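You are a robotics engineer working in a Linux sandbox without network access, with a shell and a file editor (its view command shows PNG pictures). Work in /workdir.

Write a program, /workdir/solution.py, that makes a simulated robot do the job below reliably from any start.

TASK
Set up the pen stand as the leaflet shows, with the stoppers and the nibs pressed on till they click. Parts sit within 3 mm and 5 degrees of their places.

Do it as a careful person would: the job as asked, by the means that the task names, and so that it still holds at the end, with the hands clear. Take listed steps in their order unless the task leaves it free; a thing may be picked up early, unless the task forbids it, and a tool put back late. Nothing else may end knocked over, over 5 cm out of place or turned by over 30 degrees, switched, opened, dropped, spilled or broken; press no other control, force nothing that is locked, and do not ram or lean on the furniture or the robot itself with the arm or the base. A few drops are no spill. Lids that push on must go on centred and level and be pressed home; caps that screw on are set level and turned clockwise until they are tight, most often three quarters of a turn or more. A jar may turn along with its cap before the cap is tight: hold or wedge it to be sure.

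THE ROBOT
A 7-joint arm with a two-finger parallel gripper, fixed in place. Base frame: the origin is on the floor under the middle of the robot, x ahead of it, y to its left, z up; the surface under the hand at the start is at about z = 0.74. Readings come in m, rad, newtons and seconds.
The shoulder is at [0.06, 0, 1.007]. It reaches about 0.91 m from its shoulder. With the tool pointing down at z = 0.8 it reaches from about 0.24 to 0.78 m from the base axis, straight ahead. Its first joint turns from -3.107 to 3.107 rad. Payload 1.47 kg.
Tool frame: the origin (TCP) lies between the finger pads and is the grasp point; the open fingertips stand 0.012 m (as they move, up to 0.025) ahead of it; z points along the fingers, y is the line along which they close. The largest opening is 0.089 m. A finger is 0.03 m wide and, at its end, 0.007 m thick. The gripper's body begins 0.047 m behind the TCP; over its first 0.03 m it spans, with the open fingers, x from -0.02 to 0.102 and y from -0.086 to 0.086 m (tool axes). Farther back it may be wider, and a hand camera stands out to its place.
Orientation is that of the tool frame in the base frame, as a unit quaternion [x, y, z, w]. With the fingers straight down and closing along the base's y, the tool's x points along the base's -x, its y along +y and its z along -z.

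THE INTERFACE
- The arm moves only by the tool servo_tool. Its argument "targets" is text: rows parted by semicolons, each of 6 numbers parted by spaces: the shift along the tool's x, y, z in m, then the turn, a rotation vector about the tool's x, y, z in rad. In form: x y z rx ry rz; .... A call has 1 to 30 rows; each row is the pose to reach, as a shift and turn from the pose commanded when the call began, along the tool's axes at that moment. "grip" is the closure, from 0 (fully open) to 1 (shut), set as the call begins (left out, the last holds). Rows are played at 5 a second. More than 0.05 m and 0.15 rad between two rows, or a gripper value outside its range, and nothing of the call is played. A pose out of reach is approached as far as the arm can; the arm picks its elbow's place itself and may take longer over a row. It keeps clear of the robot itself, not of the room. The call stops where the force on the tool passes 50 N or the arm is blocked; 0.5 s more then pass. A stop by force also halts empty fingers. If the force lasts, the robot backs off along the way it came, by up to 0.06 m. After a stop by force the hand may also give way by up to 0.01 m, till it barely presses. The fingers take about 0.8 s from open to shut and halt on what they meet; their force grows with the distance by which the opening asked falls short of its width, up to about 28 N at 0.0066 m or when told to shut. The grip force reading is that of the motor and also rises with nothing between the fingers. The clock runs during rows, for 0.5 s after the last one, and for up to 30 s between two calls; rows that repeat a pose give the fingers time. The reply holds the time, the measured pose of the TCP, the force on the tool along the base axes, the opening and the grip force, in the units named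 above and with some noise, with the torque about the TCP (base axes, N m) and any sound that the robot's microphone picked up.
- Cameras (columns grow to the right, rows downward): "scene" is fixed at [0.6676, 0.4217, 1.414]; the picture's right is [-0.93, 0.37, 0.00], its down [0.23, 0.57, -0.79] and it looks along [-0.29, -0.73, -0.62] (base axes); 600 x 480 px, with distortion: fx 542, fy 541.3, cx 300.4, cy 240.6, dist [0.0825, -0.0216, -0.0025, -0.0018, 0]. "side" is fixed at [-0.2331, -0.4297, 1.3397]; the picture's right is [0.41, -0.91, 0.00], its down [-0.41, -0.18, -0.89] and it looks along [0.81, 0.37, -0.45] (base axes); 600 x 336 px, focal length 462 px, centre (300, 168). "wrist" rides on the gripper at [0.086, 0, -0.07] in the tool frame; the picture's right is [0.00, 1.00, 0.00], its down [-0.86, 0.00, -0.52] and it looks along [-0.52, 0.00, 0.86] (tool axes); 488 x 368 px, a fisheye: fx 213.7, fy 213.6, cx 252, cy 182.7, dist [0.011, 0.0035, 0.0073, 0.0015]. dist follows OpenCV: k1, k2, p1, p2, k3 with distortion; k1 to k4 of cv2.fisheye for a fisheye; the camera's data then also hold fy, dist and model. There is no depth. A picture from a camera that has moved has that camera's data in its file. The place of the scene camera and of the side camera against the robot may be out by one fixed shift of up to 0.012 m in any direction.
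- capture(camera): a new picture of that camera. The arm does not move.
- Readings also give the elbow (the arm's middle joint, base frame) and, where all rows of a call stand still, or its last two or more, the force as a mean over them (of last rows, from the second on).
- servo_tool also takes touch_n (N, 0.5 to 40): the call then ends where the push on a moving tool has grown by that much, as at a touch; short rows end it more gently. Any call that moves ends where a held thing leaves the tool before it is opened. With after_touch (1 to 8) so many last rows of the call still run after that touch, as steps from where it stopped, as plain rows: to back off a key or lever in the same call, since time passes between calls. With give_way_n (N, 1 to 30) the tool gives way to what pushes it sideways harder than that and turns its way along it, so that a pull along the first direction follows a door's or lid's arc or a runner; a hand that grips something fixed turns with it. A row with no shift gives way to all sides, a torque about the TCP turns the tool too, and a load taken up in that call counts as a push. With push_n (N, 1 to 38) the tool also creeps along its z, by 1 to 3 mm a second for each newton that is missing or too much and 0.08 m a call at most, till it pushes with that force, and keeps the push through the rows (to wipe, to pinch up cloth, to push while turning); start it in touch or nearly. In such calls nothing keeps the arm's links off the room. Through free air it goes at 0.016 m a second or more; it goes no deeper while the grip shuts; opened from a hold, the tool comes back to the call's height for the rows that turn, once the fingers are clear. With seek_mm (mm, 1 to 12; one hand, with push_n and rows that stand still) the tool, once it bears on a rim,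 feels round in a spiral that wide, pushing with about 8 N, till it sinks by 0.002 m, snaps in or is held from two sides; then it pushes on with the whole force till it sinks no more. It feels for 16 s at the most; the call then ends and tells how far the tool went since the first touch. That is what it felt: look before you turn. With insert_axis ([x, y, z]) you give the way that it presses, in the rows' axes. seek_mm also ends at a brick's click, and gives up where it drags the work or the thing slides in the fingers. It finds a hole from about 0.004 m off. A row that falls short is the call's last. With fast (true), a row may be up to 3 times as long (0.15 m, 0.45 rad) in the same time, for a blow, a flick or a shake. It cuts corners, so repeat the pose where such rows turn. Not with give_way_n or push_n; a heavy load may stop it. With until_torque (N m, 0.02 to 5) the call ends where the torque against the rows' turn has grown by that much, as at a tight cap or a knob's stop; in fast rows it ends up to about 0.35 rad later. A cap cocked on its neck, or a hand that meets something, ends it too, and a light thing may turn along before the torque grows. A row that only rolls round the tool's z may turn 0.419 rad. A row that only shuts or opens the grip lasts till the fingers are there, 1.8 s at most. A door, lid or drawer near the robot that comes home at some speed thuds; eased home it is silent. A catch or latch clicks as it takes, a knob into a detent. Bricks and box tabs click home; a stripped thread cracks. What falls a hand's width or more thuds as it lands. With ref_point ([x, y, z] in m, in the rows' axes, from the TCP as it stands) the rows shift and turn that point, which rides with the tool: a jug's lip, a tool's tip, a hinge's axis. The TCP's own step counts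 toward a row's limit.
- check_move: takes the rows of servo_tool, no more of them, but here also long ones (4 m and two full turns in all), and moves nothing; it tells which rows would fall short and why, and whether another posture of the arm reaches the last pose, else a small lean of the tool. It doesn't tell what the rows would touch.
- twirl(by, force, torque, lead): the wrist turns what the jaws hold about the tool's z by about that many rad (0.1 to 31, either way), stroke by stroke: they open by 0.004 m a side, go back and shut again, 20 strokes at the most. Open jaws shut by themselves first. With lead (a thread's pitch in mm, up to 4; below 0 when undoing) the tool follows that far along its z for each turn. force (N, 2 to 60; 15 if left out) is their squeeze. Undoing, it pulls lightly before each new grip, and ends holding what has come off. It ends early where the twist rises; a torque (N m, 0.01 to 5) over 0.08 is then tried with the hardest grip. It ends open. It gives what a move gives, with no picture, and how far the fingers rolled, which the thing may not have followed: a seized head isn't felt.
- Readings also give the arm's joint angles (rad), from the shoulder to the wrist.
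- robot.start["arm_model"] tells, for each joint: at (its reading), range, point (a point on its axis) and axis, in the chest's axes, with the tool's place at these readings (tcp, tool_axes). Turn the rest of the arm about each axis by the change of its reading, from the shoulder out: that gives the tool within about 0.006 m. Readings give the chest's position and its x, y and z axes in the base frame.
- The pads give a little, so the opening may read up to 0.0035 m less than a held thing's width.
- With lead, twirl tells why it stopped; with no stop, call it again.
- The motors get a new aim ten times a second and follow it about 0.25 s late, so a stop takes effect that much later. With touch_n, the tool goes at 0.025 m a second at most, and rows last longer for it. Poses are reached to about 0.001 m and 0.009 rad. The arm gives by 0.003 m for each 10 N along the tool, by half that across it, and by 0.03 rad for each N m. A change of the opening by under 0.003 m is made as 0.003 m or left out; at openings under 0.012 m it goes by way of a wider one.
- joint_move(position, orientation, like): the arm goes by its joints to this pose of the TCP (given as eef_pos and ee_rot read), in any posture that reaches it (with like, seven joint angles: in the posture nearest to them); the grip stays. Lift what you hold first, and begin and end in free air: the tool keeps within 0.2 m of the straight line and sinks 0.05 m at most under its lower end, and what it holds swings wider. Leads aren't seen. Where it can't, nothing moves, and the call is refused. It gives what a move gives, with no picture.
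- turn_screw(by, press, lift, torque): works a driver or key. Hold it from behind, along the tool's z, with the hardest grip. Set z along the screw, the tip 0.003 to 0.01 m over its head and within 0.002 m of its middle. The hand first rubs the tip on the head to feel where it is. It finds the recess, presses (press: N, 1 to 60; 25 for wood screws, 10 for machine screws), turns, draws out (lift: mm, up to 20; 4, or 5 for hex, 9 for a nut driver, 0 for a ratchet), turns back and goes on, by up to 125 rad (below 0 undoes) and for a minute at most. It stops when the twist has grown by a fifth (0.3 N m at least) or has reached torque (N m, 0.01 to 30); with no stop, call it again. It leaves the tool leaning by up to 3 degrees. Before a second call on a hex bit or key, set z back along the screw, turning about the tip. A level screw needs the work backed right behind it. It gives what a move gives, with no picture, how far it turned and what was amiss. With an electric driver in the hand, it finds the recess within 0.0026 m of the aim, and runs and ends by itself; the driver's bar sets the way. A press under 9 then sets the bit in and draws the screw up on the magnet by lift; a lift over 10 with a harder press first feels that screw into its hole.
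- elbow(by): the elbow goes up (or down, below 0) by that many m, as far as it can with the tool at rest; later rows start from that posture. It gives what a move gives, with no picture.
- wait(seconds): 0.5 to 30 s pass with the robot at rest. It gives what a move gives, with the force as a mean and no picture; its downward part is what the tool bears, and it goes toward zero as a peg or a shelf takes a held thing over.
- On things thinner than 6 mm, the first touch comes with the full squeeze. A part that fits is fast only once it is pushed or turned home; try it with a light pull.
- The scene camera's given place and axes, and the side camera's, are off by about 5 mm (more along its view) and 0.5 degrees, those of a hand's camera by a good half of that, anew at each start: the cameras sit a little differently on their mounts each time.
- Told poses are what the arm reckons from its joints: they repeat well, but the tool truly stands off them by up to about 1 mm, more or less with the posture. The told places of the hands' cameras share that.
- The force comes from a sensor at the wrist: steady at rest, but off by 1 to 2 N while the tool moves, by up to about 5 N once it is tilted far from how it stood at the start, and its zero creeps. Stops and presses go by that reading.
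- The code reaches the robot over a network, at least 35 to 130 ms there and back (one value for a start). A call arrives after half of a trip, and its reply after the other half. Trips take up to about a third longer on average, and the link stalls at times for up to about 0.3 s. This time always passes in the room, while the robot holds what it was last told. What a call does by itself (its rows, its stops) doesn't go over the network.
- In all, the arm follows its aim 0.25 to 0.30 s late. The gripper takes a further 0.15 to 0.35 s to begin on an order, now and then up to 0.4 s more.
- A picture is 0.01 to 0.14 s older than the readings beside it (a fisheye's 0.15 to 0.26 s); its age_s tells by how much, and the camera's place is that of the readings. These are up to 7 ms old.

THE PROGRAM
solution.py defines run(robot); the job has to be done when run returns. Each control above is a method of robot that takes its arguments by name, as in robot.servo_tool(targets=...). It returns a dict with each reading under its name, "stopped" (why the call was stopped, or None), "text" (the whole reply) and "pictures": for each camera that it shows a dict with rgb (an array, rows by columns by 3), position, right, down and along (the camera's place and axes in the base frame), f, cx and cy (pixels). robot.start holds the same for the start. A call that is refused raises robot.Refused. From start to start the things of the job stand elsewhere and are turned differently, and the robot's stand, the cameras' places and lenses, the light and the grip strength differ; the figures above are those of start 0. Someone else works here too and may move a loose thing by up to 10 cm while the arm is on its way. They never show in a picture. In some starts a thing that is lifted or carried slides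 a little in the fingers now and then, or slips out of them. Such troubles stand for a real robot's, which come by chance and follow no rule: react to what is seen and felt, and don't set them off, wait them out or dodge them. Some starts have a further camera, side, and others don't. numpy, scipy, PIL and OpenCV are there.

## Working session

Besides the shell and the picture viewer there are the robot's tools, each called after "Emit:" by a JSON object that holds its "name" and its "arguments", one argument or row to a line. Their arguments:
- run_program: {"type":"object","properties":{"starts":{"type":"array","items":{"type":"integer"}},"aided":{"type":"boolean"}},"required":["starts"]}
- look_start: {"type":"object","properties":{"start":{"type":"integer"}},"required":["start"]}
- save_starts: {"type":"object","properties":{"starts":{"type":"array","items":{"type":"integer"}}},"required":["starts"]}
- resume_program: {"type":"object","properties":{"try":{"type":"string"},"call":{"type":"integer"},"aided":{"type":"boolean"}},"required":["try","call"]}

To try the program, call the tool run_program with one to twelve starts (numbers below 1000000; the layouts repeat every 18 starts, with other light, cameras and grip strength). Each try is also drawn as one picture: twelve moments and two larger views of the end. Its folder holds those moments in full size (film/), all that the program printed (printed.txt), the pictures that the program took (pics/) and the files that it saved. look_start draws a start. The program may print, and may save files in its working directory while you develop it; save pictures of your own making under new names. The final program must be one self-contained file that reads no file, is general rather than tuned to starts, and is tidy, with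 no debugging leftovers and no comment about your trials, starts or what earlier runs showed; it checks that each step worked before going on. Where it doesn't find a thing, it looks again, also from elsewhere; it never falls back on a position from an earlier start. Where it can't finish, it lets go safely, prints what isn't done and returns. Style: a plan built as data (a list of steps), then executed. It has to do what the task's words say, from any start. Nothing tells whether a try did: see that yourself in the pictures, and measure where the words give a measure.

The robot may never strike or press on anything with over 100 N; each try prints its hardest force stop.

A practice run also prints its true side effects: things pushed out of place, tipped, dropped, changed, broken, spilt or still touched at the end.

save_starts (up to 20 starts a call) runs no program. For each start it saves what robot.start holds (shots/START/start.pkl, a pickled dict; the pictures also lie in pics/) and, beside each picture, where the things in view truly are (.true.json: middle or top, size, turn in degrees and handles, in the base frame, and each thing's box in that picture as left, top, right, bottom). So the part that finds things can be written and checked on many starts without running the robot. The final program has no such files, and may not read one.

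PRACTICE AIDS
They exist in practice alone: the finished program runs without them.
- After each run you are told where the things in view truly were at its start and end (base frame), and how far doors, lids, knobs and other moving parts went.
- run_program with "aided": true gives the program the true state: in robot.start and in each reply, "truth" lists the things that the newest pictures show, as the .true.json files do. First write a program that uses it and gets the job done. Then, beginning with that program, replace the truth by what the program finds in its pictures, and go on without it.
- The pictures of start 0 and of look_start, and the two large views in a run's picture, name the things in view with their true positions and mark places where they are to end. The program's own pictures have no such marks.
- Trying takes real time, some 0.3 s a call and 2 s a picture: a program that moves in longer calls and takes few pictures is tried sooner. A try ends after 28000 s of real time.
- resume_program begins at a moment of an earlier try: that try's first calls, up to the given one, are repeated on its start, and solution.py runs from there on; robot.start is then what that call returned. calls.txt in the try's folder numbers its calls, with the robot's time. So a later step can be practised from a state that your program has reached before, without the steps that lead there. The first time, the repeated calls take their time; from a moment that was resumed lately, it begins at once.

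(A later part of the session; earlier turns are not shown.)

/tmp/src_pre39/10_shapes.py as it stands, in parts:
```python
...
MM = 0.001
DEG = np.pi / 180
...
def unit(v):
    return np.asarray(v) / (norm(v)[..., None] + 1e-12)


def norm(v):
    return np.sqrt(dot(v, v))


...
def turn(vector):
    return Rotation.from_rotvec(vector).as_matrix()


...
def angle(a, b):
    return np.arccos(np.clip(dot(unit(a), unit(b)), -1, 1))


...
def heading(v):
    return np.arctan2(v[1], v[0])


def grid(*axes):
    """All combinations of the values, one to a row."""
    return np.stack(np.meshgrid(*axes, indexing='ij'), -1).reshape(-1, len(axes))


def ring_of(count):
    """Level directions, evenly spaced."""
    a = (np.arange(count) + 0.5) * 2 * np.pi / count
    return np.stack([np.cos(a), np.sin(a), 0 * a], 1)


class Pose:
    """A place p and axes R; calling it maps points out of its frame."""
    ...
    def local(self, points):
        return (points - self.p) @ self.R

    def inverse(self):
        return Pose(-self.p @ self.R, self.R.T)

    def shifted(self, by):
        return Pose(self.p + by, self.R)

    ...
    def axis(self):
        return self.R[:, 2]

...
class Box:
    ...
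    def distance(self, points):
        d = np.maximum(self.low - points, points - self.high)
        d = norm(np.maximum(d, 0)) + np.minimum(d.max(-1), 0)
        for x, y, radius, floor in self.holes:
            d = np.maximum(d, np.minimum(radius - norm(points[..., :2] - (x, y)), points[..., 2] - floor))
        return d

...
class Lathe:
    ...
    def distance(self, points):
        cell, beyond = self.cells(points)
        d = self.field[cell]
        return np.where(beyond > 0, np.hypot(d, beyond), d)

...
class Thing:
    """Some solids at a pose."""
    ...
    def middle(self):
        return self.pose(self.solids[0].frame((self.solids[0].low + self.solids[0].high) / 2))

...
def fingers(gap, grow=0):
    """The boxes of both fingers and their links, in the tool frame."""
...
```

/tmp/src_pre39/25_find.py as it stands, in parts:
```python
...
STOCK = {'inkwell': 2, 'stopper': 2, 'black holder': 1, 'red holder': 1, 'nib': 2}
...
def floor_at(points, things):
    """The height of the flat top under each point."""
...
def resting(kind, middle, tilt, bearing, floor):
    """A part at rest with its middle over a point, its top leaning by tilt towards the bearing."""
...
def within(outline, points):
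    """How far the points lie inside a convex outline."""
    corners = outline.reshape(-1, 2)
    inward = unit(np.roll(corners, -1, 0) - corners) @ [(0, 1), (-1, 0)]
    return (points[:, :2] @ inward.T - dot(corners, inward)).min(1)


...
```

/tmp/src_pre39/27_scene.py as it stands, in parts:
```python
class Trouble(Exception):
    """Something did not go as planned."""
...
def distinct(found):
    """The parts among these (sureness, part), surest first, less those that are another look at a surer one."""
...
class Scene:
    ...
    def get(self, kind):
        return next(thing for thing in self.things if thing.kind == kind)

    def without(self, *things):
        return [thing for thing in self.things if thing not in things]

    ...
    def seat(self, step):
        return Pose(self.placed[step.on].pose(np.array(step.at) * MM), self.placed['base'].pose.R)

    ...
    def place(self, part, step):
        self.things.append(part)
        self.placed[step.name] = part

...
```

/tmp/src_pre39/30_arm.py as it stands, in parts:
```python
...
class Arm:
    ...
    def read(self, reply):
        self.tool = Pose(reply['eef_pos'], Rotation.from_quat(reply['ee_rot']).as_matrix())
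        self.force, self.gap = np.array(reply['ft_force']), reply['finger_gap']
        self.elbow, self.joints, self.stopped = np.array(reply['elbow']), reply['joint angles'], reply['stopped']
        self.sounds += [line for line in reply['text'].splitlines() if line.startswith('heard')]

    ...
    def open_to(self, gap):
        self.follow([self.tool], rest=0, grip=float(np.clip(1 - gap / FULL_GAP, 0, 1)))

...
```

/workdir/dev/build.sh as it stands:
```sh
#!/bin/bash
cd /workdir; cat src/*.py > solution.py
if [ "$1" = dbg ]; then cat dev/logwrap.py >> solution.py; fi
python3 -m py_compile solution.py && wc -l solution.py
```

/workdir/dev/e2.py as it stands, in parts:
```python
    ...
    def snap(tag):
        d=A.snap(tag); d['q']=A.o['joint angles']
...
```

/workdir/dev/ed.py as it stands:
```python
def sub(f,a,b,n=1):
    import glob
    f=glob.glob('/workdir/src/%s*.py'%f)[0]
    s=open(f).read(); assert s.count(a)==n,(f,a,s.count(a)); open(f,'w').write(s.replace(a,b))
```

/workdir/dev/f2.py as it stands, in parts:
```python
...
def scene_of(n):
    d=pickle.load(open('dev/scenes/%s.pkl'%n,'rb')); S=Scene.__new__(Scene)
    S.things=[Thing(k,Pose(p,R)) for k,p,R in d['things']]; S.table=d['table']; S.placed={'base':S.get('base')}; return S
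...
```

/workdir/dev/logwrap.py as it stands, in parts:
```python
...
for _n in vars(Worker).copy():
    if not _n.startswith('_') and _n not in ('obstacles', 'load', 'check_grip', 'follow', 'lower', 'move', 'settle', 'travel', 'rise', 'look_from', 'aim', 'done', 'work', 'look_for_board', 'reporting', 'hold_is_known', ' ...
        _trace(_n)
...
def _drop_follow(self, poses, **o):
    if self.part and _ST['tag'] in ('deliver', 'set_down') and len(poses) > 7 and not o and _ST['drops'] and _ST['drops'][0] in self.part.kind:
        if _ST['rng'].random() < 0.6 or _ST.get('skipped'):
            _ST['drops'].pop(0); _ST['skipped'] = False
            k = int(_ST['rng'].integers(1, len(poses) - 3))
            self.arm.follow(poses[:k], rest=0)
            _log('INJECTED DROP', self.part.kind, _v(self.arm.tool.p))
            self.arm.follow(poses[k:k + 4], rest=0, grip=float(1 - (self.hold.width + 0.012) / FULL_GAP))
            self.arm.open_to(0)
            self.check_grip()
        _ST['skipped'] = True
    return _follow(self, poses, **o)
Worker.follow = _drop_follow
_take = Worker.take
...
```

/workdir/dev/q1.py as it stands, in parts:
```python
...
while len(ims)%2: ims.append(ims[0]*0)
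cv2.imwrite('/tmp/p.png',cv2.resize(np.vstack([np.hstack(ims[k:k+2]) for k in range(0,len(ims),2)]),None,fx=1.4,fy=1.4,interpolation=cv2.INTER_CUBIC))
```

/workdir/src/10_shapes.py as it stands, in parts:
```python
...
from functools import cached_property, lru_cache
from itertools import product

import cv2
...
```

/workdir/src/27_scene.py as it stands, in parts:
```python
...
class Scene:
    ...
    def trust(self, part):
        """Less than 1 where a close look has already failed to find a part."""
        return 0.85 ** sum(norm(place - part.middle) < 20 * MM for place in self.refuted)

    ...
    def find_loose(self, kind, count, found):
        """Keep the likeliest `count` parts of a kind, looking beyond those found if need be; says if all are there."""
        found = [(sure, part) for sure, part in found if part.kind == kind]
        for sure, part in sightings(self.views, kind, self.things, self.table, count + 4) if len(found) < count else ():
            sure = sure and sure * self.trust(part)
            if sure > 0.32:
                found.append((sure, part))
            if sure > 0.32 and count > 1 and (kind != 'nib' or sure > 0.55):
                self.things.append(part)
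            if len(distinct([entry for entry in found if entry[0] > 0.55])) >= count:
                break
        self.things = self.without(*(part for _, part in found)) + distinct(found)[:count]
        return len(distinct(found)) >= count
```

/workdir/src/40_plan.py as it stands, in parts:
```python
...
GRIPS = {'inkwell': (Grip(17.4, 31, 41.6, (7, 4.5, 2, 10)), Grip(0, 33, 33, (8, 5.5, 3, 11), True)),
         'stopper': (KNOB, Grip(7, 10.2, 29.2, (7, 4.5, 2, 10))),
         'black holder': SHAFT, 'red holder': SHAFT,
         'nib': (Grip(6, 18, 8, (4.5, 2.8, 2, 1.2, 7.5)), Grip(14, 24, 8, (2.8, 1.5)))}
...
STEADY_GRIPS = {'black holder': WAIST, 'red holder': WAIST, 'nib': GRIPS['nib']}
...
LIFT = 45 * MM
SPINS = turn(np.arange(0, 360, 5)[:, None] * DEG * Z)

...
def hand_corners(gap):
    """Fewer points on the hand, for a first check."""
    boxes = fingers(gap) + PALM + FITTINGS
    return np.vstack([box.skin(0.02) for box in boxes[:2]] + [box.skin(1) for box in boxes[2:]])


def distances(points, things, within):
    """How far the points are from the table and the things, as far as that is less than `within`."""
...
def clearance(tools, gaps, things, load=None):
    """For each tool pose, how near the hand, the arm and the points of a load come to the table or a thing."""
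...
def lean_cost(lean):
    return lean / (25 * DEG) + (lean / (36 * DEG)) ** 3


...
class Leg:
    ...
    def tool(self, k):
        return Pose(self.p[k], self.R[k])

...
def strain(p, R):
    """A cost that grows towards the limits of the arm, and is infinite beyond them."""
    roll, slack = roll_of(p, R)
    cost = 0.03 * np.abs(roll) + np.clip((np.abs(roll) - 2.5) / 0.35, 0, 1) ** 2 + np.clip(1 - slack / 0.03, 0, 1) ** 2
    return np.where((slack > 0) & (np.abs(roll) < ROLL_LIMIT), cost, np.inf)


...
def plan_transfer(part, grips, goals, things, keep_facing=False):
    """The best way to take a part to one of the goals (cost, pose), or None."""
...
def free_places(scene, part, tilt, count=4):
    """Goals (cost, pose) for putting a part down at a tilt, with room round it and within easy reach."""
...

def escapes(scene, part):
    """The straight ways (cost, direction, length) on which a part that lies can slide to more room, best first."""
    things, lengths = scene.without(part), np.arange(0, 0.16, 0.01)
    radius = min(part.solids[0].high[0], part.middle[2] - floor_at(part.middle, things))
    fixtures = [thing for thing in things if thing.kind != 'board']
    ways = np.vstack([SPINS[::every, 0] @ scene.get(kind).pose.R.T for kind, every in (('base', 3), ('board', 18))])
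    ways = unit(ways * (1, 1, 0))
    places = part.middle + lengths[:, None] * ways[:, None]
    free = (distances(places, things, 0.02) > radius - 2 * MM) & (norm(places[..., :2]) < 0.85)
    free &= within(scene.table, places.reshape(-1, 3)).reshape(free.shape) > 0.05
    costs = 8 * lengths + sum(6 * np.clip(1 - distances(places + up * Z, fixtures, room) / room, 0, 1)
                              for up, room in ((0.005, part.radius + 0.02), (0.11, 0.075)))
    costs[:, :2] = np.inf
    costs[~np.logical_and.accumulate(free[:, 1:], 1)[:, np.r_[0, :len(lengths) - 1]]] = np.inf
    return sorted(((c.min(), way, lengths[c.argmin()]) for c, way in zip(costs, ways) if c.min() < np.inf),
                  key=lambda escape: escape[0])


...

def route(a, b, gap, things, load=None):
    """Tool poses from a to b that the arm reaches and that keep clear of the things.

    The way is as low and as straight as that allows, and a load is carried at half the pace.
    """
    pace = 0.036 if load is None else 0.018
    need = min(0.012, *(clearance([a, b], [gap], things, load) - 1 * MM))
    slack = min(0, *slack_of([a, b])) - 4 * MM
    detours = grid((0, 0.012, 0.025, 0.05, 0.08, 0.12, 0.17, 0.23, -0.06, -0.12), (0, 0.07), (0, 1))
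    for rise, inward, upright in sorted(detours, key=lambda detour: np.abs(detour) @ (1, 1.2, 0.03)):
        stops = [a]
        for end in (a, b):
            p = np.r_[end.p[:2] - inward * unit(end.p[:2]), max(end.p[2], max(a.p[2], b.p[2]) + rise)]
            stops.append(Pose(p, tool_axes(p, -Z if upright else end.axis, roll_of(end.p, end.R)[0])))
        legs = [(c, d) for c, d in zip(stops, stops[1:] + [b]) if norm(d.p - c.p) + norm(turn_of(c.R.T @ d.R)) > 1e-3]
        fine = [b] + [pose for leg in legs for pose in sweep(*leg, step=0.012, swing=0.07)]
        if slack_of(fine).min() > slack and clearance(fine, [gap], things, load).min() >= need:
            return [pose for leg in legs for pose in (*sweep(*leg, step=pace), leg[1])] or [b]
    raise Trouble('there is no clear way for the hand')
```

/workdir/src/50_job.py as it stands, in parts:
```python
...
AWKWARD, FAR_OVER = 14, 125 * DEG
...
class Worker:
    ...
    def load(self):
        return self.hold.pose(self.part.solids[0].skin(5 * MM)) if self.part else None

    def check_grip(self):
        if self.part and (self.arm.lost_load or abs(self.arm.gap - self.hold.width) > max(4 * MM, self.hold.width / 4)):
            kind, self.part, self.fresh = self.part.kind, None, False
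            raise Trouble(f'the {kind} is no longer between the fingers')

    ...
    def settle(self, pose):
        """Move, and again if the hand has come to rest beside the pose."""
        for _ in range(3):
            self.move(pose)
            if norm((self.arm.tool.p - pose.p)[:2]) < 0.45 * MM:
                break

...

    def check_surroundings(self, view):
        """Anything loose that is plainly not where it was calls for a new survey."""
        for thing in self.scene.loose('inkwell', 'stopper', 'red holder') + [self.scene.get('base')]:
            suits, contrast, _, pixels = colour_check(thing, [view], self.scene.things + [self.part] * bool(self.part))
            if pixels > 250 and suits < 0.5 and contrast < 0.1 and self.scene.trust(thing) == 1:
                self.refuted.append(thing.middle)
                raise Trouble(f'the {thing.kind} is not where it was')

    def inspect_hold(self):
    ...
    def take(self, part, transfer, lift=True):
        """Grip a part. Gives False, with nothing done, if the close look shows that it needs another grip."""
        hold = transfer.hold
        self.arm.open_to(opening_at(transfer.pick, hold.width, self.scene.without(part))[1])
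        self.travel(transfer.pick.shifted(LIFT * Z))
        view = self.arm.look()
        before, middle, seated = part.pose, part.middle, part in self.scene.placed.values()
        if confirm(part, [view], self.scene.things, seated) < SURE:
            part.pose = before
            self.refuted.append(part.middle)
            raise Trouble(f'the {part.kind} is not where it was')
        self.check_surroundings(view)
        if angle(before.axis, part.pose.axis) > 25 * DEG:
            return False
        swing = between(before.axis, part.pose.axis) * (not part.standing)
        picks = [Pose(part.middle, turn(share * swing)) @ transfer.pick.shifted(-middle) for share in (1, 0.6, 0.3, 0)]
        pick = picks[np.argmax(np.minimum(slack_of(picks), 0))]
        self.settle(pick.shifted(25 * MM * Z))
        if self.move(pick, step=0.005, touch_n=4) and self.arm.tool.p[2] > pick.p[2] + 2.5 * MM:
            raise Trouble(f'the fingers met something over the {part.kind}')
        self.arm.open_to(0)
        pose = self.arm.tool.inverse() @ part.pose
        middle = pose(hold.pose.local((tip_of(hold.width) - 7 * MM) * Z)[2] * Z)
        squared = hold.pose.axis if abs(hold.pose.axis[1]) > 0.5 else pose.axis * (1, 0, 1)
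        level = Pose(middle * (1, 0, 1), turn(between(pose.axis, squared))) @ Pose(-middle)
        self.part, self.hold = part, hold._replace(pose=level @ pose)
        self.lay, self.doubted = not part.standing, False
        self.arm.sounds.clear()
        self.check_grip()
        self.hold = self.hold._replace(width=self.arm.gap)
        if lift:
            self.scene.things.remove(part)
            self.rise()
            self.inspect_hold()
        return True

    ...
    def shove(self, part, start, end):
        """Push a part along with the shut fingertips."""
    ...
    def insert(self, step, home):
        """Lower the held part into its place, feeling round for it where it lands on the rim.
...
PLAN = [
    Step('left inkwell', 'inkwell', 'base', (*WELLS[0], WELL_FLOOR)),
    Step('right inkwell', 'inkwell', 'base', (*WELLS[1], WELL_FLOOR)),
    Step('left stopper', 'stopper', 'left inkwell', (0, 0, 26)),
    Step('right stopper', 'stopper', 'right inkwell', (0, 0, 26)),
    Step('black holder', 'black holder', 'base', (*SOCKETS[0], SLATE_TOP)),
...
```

```bash
cd /workdir && cat > /tmp/e.py <<'EOF'
import sys; sys.path.insert(0,'dev')
from ed import sub
s=open('src/40_plan.py').read()
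def cut(a,b):
    i=s.index(a); return s[i:s.index(b,i)]
sub('40', cut('def escapes','def route'), '''def tightness(places, things):
    """How much the low things and the tall things hem in a hand that is to grip something at these places."""
    feet = places * (1, 1, 0) + floor_at(places, things)[..., None] * Z
    return sum(6 * np.clip(1 - distances(feet + height * Z, things, room) / room, 0, 1)
               for height, room in ((0.026, 0.026), (0.11, 0.075)))


def escapes(scene, part):
    """The level directions in which a part can slide to more room, each with a cost for each of the SLIDES."""
    things = scene.without(part)
    radius = min(part.solids[0].high[0], part.middle[2] - floor_at(part.middle, things))
    ways = np.vstack([SPINS[::every, 0] @ scene.get(kind).pose.R.T for kind, every in (('base', 3), ('board', 18))])
    for way in unit(ways * (1, 1, 0)):
        places = part.middle + np.outer(SLIDES, way)
        free = (distances(places, things, 0.02) > radius - 2 * MM) & (within(scene.table, places) > 0.05)
        free = np.logical_and.accumulate((free & (norm(places[:, :2]) < 0.85)) | (SLIDES == 0))
        tight = tightness(places, things)
        costs = np.where(free & (tight < max(tight[0] - 1, 0.1)) & (SLIDES > 0.015), tight + 8 * SLIDES, np.inf)
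        if costs.min() < np.inf:
            yield way, costs


def pushes(part, way, things):
    """Poses, each with a cost, at which the shut fingertips stand ready to push a part in a direction."""
    leans = np.vstack([0 * Z, *(lean * DEG * SPINS[::9, 0] for lean in (14, 27, 40))])
    frame = np.stack([way, np.cross(Z, way), Z], 1)
    R = (turn(leans)[:, None] @ SPINS[::6] @ np.diag([1, -1, -1])).reshape(-1, 3, 3)
    skin = (part.pose(part.solids[0].skin(2 * MM)) - part.middle) @ frame
    ahead, aside, up = (R @ np.vstack([box.skin(2 * MM) for box in fingers(0)[:2]]).T).transpose(1, 0, 2)
    height = floor_at(part.middle + ring_of(8) * 2 * MM, things).min() + 1.5 * MM - part.middle[2] - up.min(1)
    face = np.where(up + height[:, None] < 1.5 * MM, aside, np.nan)
    edge, width = np.nanmin(face, 1), np.nanmax(face, 1) - np.nanmin(face, 1)
    back = skin[:, 0].min() - np.where(up + height[:, None] < skin[:, 2].max(), ahead, -1).max(1) - 4 * MM
    R = frame @ R
    for share in (0.5, 0.15, 0.85, 0, 1):
        p = part.middle + np.stack([back, -edge - share * width, height], 1) @ frame.T
        costs = strain(p, R) + lean_cost(angle(R[..., 2], -Z)) + 8 * (share - 0.5) ** 2 + 12 * MM / (width + 4 * MM)
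        clear = distances(hand_corners(0) @ R.transpose(0, 2, 1) + p[:, None], things, 0.01).min(1) > 1 * MM
        yield from ((costs[k], Pose(p[k], R[k])) for k in np.flatnonzero(clear & np.isfinite(costs)))


def plan_shove(scene, part):
    """Tool poses from and to which the shut fingertips push a part out of a tight place, or None."""
    things, best = scene.without(part), (np.inf, None)
    options = [(cost + costs, start, way) for way, costs in escapes(scene, part)
               for cost, start in pushes(part, way, things)]
    for costs, start, way in sorted(options, key=lambda option: option[0].min()):
        if costs.min() + 0.1 >= best[0]:
            break
        path = np.outer(SLIDES, way)
        clear = distances(start(hand_corners(0)) + path[:, None], things, 0.01).min(1) > 1 * MM
        costs = costs + strain(start.p + path, np.tile(start.R, (len(path), 1, 1)))
        costs[~np.logical_and.accumulate(clear)] = np.inf
        k = costs.argmin()
        steps = [LIFT * Z, 0.4 * LIFT * Z, *(path[:k + 1] + 2 * MM * Z), path[k] + LIFT * Z]
        if costs[k] < best[0] and clearance([start.shifted(step) for step in steps], [0], things).min() > 1 * MM:
            best = costs[k], (start, start.shifted(path[k]))
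    return best[1]


''')
sub('40','''SPINS = turn(''','''SLIDES = np.arange(0, 0.16, 0.01)
SPINS = turn(''')
sub('10','from itertools import product\n','')
# refutation by posture
sub('27','''        """Less than 1 where a close look has already failed to find a part."""
        return 0.85 ** sum(norm(place - part.middle) < 20 * MM for place in self.refuted)''',
'''        """Less than 1 where a close look has already failed to find a part that stands or lies like this one."""
        return 0.85 ** sum(norm(t.middle - part.middle) < 20 * MM and t.standing == part.standing for t in self.refuted)''')
sub('27','''            if len(distinct([entry for entry in found if entry[0] > 0.55])) >= count:
                break
''','''            if len(distinct([entry for entry in found if entry[0] > 0.55])) >= count:
                if not (kind == 'nib' and sure and part.standing):
                    break
''')
sub('50','''    def check_grip(self):
        if self.part and (self.arm.lost_load or abs(self.arm.gap - self.hold.width) > max(4 * MM, self.hold.width / 4)):
''','''    def grips(self, hold):
        return abs(self.arm.gap - hold.width) < max(4 * MM, hold.width / 4)

    def check_grip(self):
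        if self.part and (self.arm.lost_load or not self.grips(self.hold)):
''')
sub('50','''    def check_surroundings(self, view):''','''    def miss(self, thing):
        self.refuted.append(Thing(thing.kind, thing.pose))
        raise Trouble(f'the {thing.kind} is not where it was')

    def check_surroundings(self, view):''')
sub('50','''                self.refuted.append(thing.middle)
                raise Trouble(f'the {thing.kind} is not where it was')
''','''                self.miss(thing)
''')
sub('50','''            self.refuted.append(part.middle)
            raise Trouble(f'the {part.kind} is not where it was')
''','''            self.miss(part)
''')
sub('50','''        self.arm.open_to(0)
        pose = self.arm.tool.inverse() @ part.pose
''','''        self.arm.open_to(0)
        if not self.grips(hold):
            self.miss(part)
        pose = self.arm.tool.inverse() @ part.pose
''')
sub('50','''        self.part, self.hold = part, hold._replace(pose=level @ pose)
        self.lay, self.doubted = not part.standing, False
        self.arm.sounds.clear()
        self.check_grip()
        self.hold = self.hold._replace(width=self.arm.gap)
''','''        self.part, self.hold = part, hold._replace(pose=level @ pose, width=self.arm.gap)
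        self.lay, self.doubted = not part.standing, False
        self.arm.sounds.clear()
''')
sub('50','''        self.refuted.append(part.middle)
        self.settle(start''','''        self.refuted.append(part)
        self.settle(start''')
w=open('dev/logwrap.py').read()
w=w.replace("'hold_is_known', 'has_room'","'hold_is_known', 'has_room', 'grips', 'miss'")
open('dev/logwrap.py','w').write(w)
EOF
python3 /tmp/e.py && dev/build.sh dbg && awk 'length>120' src/*.py; sed -n 1,25p dev/f2.py
cat > dev/g1.py <<'EOF'
"""Lying nibs near the work (seeds >= 1000: cached real cases): what does the planner do?"""
from f2 import *
from multiprocessing import Pool
REAL=[]
for f in sorted(glob.glob('dev/nibs/*.pkl')):
    d=pickle.load(open(f,'rb'))
    if not any(norm(np.array(d['t']['centre'])-e['t']['centre'])<.006 for e in REAL): REAL.append(d)
def setup(seed):
    r=np.random.default_rng(seed); S=scene_of(r.integers(0,16))
    if seed>=1000:
        d=REAL[seed-1000]; S.things=[Thing(k,Pose(p,R)) for k,p,R in d['things']]; S.placed={'base':S.get('base')}; S.table=d['table']
    S.things=[t for t in S.things if t.kind not in STOCK]
    for step in PLAN[:7]: S.place(Thing(step.kind,S.seat(step)),step)
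    if seed>=1000:
        p=np.array(d['t']['centre']); t=resting('nib',p,90*DEG,(d['t']['yaw']-90)*DEG,floor_at(p,S.things)); S.things.append(t); return S,t
    a=S.get('block').pose([0,-.05,0]); b=S.seat(PLAN[7]).p
    for _ in range(999):
        p=a+(b-a)*r.uniform(0 if seed<500 else .8,1.1)+np.r_[r.normal(0,.035,2),0]; fl=floor_at(p[None],S.things)[0]
        t=resting('nib',p,90*DEG,r.uniform(0,6.28),fl); sk=t.pose(t.solids[0].skin(.003))
        if distances(sk,S.things,.01).min()>-.0003 and (floor_at(t.pose(np.outer((.008,.02),Z)),S.things)==fl).all(): break
    S.things.append(t); return S,t
def after(t,d,things,r):
    way=unit(d); p=t.middle.copy(); fl=floor_at(p,things); along=abs(t.pose.axis@way)>.85
    b=heading(t.pose.axis) if along else heading(way)+np.pi/2*np.sign(np.cross(way,t.pose.axis)[2])
    end=p+d-.004*way-(0 if along else (.019*abs(t.pose.axis@way))*way)
    for s in np.arange(0,norm(end-p),.002):
        if floor_at(p+s*way,things)<fl-.005: end=p+(s+r.uniform(.012,.03))*way; break
    for k in range(200):
        q=end+np.r_[r.normal(0,.002+.0002*k,2),0]; u=resting('nib',q,90*DEG,b+r.normal(0,.1+.01*k),floor_at(q,things))
        if distances(u.pose(u.solids[0].skin(.003)),things,.01).min()>-.0003: break
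    t.pose=u.pose
def go(seed):
    S,t=setup(seed); step=PLAN[7]; out='%d '%seed; t0=time.time(); r=np.random.default_rng(seed)
    for k in range(5):
        things=S.without(t); q=S.get('base').pose.local(t.middle)*1e3
        out+='(%d,%d,z%d,h%d T%.1f)'%(q[0],q[1],t.middle[2]*1e3,heading(t.pose.axis@S.get('base').pose.R)/DEG,tightness(t.middle[None],things)[0])
        T=plan_transfer(t,STEADY_GRIPS['nib'],[(0,S.seat(step).shifted(-.003*Z))],things)
        if T: out+=' direct(%d,%d;%.0f h%.1f)'%(180-T.pick.tilt/DEG+.5,180-T.place.tilt/DEG+.5,T.cost,T.hold.cost); return k,True,out+' %.0fs'%(time.time()-t0)
        for tilt in (0,90):
            T=plan_transfer(t,GRIPS['nib'],free_places(S,t,tilt),things)
            if T and T.cost<AWKWARD: out+=' down%d(%d,%d;%.0f h%.1f)'%(tilt,180-T.pick.tilt/DEG+.5,180-T.place.tilt/DEG+.5,T.cost,T.hold.cost); return k,True,out+' %.0fs'%(time.time()-t0)
        if T: out+=' awk%.0f'%T.cost
        t1=time.time(); P=plan_shove(S,t)
        if not P: return k,False,out+' STUCK %.0fs'%(time.time()-t1)
        d=P[1].p-P[0].p; out+=' shove(%dmm lean%d %.0fs) '%(norm(d)*1e3,180-P[0].tilt/DEG+.5,time.time()-t1)
        after(t,d,things,r)
    return 5,False,out
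if __name__=='__main__':
    R=[]; seeds=[s for a in sys.argv[1].split(',') for s in (range(*map(int,a.split(':'))) if ':' in a else [int(a)]) if s<1000+len(REAL)]
    for k,ok,out in Pool(2).imap(go,seeds):
        R.append((k,ok))
        if k or not ok or len(sys.argv)>2: print(out,flush=True)
    print(Counter(R))
EOF
export OMP_NUM_THREADS=1 OPENBLAS_NUM_THREADS=1; time timeout 570 python3 dev/g1.py 1000:1060
```

```text
2197 solution.py
from lib import *
import time
def scene_of(n):
    d=pickle.load(open('dev/scenes/%s.pkl'%n,'rb')); S=Scene.__new__(Scene)
    S.things=[Thing(k,Pose(p,R)) for k,p,R in d['things']]; S.table=d['table']; S.placed={'base':S.get('base')}; return S
if __name__=='__main__':
  for n in sys.argv[1:]:
    S=scene_of(n); out=n
    W=Worker.__new__(Worker); W.scene=S; t0=time.time(); out+=' | '
    for step in PLAN:
        if step.on not in S.placed: continue
        for k in range(4):
            try: part,T,seat=W.choose(step)
            except Trouble as e: out+=' FAIL '+str(e)+' '; break
            out+='%s%d>%d(%d,%d;%.0f) '%(step.kind[0],part.pose.tilt/DEG+.5,T.goal.tilt/DEG+.5,180-T.pick.tilt/DEG+.5,180-T.place.tilt/DEG+.5,T.cost) if T.cost>3.5 or not seat else '. '
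            S.things.remove(part)
            try: route(T.pick.shifted(LIFT*Z),T.place.shifted(LIFT*Z),T.hold.width,S.things,T.hold.pose(part.solids[0].skin(.005)))
            except Trouble as e: out+='NOROUTE '
            part.pose=T.place@T.hold.pose
            if seat: S.place(part,step); break
            S.things.append(part)
    print(out,'%.0fs'%(time.time()-t0),flush=True)
1000 (-117,10,z743,h-113 T3.1) STUCK 2s
1003 (56,-28,z777,h68 T5.9) shove(149mm lean0 4s) (93,29,z753,h78 T7.9) shove(89mm lean27 6s) (94,114,z753,h80 T0.4) direct(0,90;26 h2.8) 41s
1006 (113,-82,z753,h-99 T3.7) shove(69mm lean0 2s) (117,-145,z753,h-94 T1.7) direct(0,90;26 h2.8) 15s
1008 (-18,-47,z777,h-117 T3.4) shove(99mm lean0 1s) (-98,-43,z753,h-80 T3.3) STUCK 2s
1009 (-38,38,z777,h-85 T6.5) STUCK 15s
1012 (61,82,z753,h-110 T7.9) STUCK 2s
1014 (-98,39,z753,h-168 T10.0) STUCK 0s
1016 (166,-134,z753,h-118 T5.0) shove(89mm lean0 2s) (132,-216,z753,h-112 T0.0) direct(6,84;25 h4.1) 14s
1018 (107,-19,z753,h-74 T4.6) shove(129mm lean27 4s) (105,-144,z753,h-68 T0.3) direct(0,90;26 h2.8) 19s
1019 (102,38,z753,h32 T5.5) shove(79mm lean27 4s) (104,111,z743,h4 T0.8) direct(0,90;30 h4.1) 19s
1027 (-2,14,z777,h171 T4.0) STUCK 11s
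1031 (-65,0,z777,h-48 T6.3) STUCK 14s
Counter({(0, True): 28, (0, False): 6, (1, True): 4, (2, True): 1, (1, False): 1})
real	3m58.582s
user	7m40.343s
sys	0m0.320s
```

```bash
cd /workdir && cat > dev/q4.py <<'EOF'
from g1 import *
tiles=[]
for seed in map(int,sys.argv[1:]):
    S,t=setup(seed); things=S.without(t); B=S.get('base').pose
    E=list(escapes(S,t)); print(seed,'base',B.p[:2],'r%.2f'%norm(t.middle[:2]),' '.join('%d:%.1f@%d(%d)'%(heading(w@B.R)/DEG,c.min(),SLIDES[c.argmin()]*1e3,len(list(pushes(t,w,things)))) for w,c in E))
    g=grid(np.arange(-.25,.25,.0012),np.arange(-.25,.25,.0012),[1.2]); n=int(len(g)**.5+.5); P=t.middle*(1,1,0)+g@B.R.T*(1,1,0)+Z*1.2
    H=np.full(len(P),.74)
    for z in (.745,.755,.77,.778,.79,.805,.85,.9,.95):
        Q=P*(1,1,0)+z*Z; H[np.min([u.distance(Q) for u in things],0)<.0015]=z
    im=cv2.applyColorMap(np.uint8(np.clip(np.sqrt((H-.74)/.2),0,1)*255).reshape(n,n).T[::-1].copy(),cv2.COLORMAP_VIRIDIS)
    px=lambda p:tuple((np.array([1,-1])*((p-t.middle)@B.R)[:2]/.0012+n/2).astype(int))
    cv2.line(im,px(t.pose.p),px(t.pose(.038*Z)),(0,0,255),5); cv2.arrowedLine(im,px(t.middle-.15*unit(t.middle*(1,1,0))),px(t.middle-.22*unit(t.middle*(1,1,0))),(255,255,255),2)
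    cv2.putText(im,str(seed),(5,20),0,.6,(0,255,255),2); tiles.append(im)
while len(tiles)%3: tiles.append(tiles[0]*0)
cv2.imwrite('/tmp/p.png',np.vstack([np.hstack(tiles[k:k+3]) for k in range(0,len(tiles),3)]))
EOF
timeout 400 python3 dev/q4.py 1000 1009 1012 1014 1027 1031
```

```text
1000 base [0.6524 0.1114] r0.78 -90:1.2@50(98) 104:1.0@120(94) 89:0.9@100(100) -88:1.0@60(78) 91:0.8@100(94)
1009 base [0.6329 0.2801] r0.73 0:2.8@40(0) -14:3.0@40(44) -29:4.4@40(145) -44:5.1@50(287) -120:1.1@130(476) -135:1.0@120(489) 165:1.0@120(552) 150:0.9@110(488) 135:0.9@110(288) 119:0.9@110(52) 104:0.7@90(0) 89:0.9@80(0) 74:0.8@100(14) 59:0.8@100(7) 44:1.0@120(0) 30:1.8@150(0) 15:2.5@40(0) 159:1.0@120(503) 69:0.8@100(12) -20:3.6@40(66) -110:1.1@130(457)
1012 base [0.652  0.1119] r0.59 0:0.7@90(1) -14:0.8@100(0) -29:1.0@110(0) -44:1.1@130(0) -135:6.4@20(0) -149:6.2@20(0) -164:4.8@50(0) -179:6.1@150(25) -178:6.1@150(19) 1:0.7@90(12)
1014 base [0.6425 0.0998] r0.61 -74:8.7@30(0) 75:0.8@100(0) 60:0.8@100(0)
1027 base [0.6532 0.1123] r0.66 0:2.0@150(61) -75:1.0@120(807) -90:0.9@110(782) 149:2.2@140(0) 134:2.7@130(0) 89:2.7@30(0) 75:2.7@20(0) -88:0.9@110(788) 91:2.8@30(0) 1:2.1@150(72)
1031 base [0.5959 0.2221] r0.67 -59:0.9@110(116) -74:0.8@100(9) -89:0.7@90(0) -105:0.7@90(1) -120:0.7@80(8) -135:0.6@70(9) -150:0.7@80(2) -165:0.7@90(16) 179:0.7@90(0) 165:0.8@100(0) 150:0.9@110(0) 135:1.0@120(0) 120:1.1@140(30) 59:1.1@140(753) 44:2.7@130(794) 29:3.2@80(810) 14:4.3@70(760) 179:0.7@90(0) -90:0.7@90(0)
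```

View /tmp/p.png

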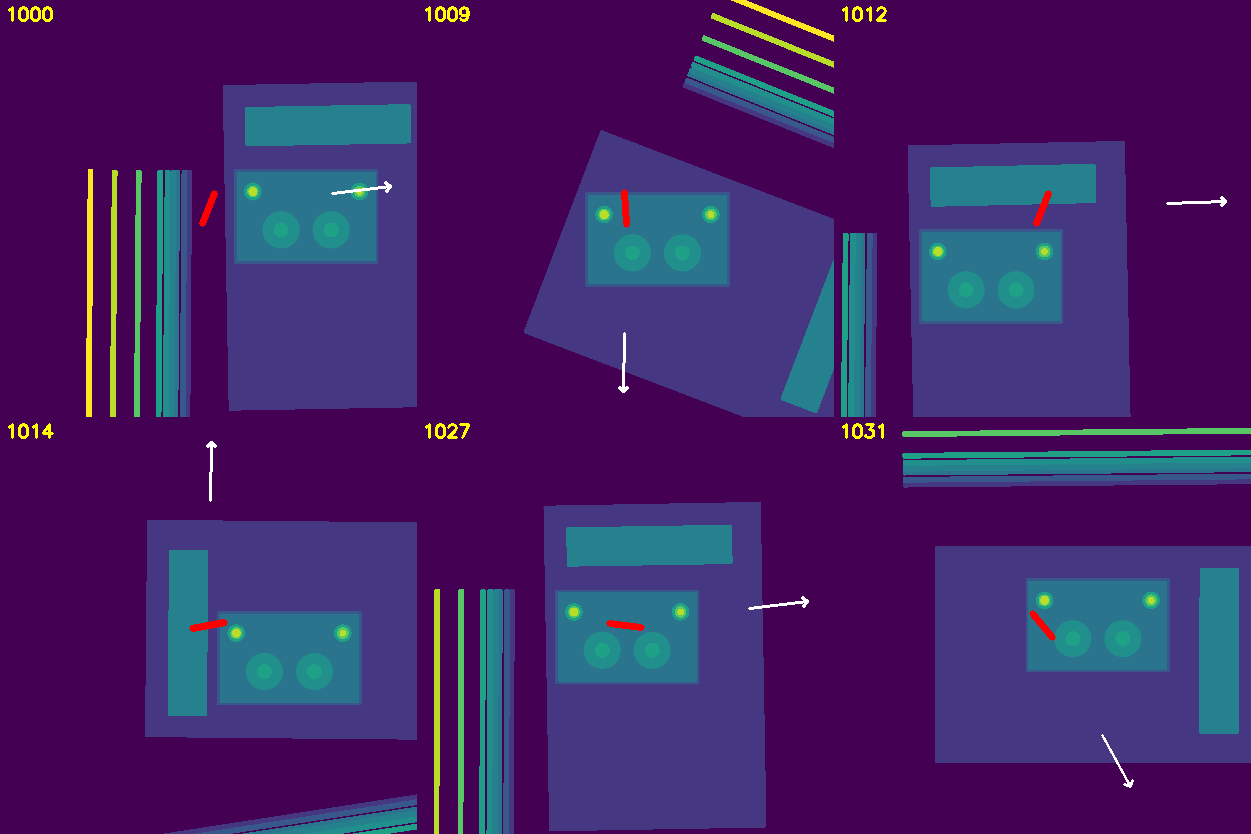

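Emit:
{"name": "resume_program", "arguments": {
  "try": "035_start288",
  "call": 287,
  "aided": true
}}

```text
start 288: the program ran to its end; ended at 863 s after 128 calls; force stops 0; side effects: none; picture: runs/042_start288/film.png
truly, at the start (base frame, m): slate stand base middle [0.592, -0.114, 0.779], turned 132.0 degrees; china inkwell middle [0.717, -0.08, 0.766], turned 95.0 degrees; black pen holder middle [0.453, -0.23, 0.82], turned 48.0 degrees; china inkwell middle [0.427, -0.035, 0.766], turned 60.0 degrees; red pen holder middle [0.49, -0.263, 0.82], turned 48.0 degrees; brass stopper middle [0.573, -0.245, 0.764], turned -41.0 degrees; gilt nib middle [0.379, -0.163, 0.799], turned -132.0 degrees; brass stopper middle [0.504, 0.003, 0.764], turned 4.0 degrees; gilt nib middle [0.416, -0.196, 0.799], turned -132.0 degrees; clear pane middle [0.113, -0.53, 0.777], turned -135.0 degrees; clear pane middle [0.143, -0.56, 0.777], turned -135.0 degrees; clear pane middle [0.172, -0.59, 0.777], turned -135.0 degrees; nib block middle [0.434, -0.213, 0.768], turned -132.0 degrees; backing board middle [0.202, -0.619, 0.777], turned -135.0 degrees; slotted pane stand middle [0.186, -0.603, 0.748], turned -135.0 degrees; backing board middle [0.231, -0.648, 0.777], turned -135.0 degrees
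truly, at the end (base frame, m): slate stand base middle [0.592, -0.114, 0.779], turned 132.0 degrees; china inkwell middle [0.624, -0.126, 0.776], turned 89.0 degrees; black pen holder middle [0.613, -0.182, 0.838], turned 62.0 degrees; china inkwell middle [0.584, -0.082, 0.776], turned -1.0 degrees; red pen holder middle [0.527, -0.087, 0.838], turned 72.0 degrees; brass stopper middle [0.624, -0.126, 0.8], turned -28.0 degrees; gilt nib middle [0.613, -0.182, 0.913], turned 132.0 degrees; brass stopper middle [0.584, -0.082, 0.8], turned -2.0 degrees; gilt nib middle [0.527, -0.087, 0.913], turned 119.0 degrees; brown desk board middle [0.528, -0.102, 0.745], turned -132.0 degrees; nib block middle [0.434, -0.213, 0.768], turned -132.0 degrees
The pen stand is set up.
```

```bash
cd /workdir && cat > dev/tn.sh <<'EOF'
#!/bin/bash
# outline of what happened after troubles
grep -E "> (shove|take|relay|put_away|survey|press |insert)|INJECTED|^ *! |^ nib@.* t(9|[1-8][0-9])|snap" runs/$1/trace.txt | sed -E 's/^ +//; s/ cpu[0-9]+//; s/#[0-9]+ t[0-9]+ r2 .*F\(.* (.*)\) gap.*snap.*/  snap at \1/; s/ place .*goal/ goal/' | awk '{if($0!=p) print; p=$0}' | cut -c1-${2:-150}
EOF
chmod +x dev/tn.sh; dev/tn.sh 042_start288; grep -A40 "> insert" runs/042_start288/trace.txt | grep touch_n | cut -c1-90; grep -B8 "> insert" runs/042_start288/trace.txt | cut -c1-140
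sed -i "s/^DROPS = .*/DROPS = ['nib', 'nib']/" dev/logwrap.py && dev/build.sh dbg
```

```text
> survey 0
nib@(496.0 -98.4 753.7) t90.0 h-34 [err(-0.0 -0.4 -0.3) t90 y54]
> shove nib@(496.0 -98.4 753.7) t90.0 h-34 [err(-0.0 -0.4 -0.3) t90 y54] (471.9 -72.1 777.6)t166 (491.1 -160.1 777.6)t166
> survey 0
nib@(494.7 -103.7 753.7) t90.0 h-11 [err(-0.3 0.3 -0.3) t91 y79]
> relay nib@(494.7 -103.7 753.7) t90.0 h-11 [err(-0.3 0.3 -0.3) t91 y79] T(cost 8.8 pick (475.0 -100.0 775.7)t180 goal (476.0 2.5 753.7)t90 w8.0)
> take nib@(494.7 -103.7 753.7) t90.0 h-11 [err(-0.3 0.3 -0.3) t91 y79] T(cost 8.8 pick (475.0 -100.0 775.7)t180 goal (476.0 2.5 753.7)t90 w8.0) True
> take nib@(497.2 2.5 753.7) t90.0 h2 [err(0.2 -0.5 -0.3) t90 y91] T(cost 26.0 pick (500.2 2.5 775.7)t180 goal (526.8 -87.3 891.5)t0 w8.0) True
> insert right nib (509.7 -102.7 916.6)t90
> press right nib
  snap at 14.8
> survey 0
    #75 t773 r10 touch_n=2 (510.2 -102.3 923.9) lean90 j(-2.0 1.3 1.0 -2.7) F(-0.1 -0.2 0.
    #80 t779 r10 touch_n=2 (509.8 -102.5 923.9) lean90 j(-2.0 1.3 1.0 -2.7) F(-0.2 -0.1 0.
    #83 t783 r10 touch_n=2 (509.0 -103.3 924.0) lean90 j(-2.0 1.3 1.0 -2.7) F(0.0 -0.2 0.7
    #86 t786 r10 touch_n=2 (510.9 -103.3 923.9) lean90 j(-2.0 1.3 1.0 -2.7) F(-0.1 -0.3 0.
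    #89 t790 r10 touch_n=2 (508.6 -101.9 923.9) lean90 j(-2.0 1.3 1.0 -2.7) F(-0.1 -0.2 0.
    #92 t794 r9 touch_n=2 (510.4 -104.3 924.2) lean90 j(-2.0 1.3 1.0 -2.7) F(-0.2 -0.2 1.0
    #95 t798 r10 touch_n=2 (510.3 -100.8 924.2) lean90 j(-1.9 1.3 1.0 -2.7) F(-0.1 -0.2 0.
    #99 t803 r10 touch_n=2 (508.6 -103.7 924.2) lean90 j(-1.9 1.3 1.0 -2.7) F(-0.1 -0.4 0.
    #104 t809 r9 touch_n=2 (511.7 -101.3 916.1) lean90 j(-2.0 1.3 0.9 -2.7) F(0.0 -0.2 0.9
    > check_surroundings  cpu184
    #70 t767 r2 touch_n=2 (510.2 -102.4 936.7) lean90 j(-2.0 1.4 1.1 -2.6) F(0.0 -0.3 -0.4) gap8.0 gf28  
    > inspect_hold  cpu185
     #71 capture
     hold (-22.2 -0.0 22.5) (1.000 0.000 0.002) nib@(526.9 -87.3 933.6) t0.0 h132 [err(1.9 0.7 -1.4) t1 y120]
    > inspect_carrier right nib  cpu186
     confirm 0.68 e0.69 red holder@(526.6 -87.4 838.4) t0.3 h132 [err(-0.4 -0.4 0.4) t0 y72]
    = (509.7 -102.7 916.6)t90
   > insert right nib (509.7 -102.7 916.6)t90 cpu186
2197 solution.py
```

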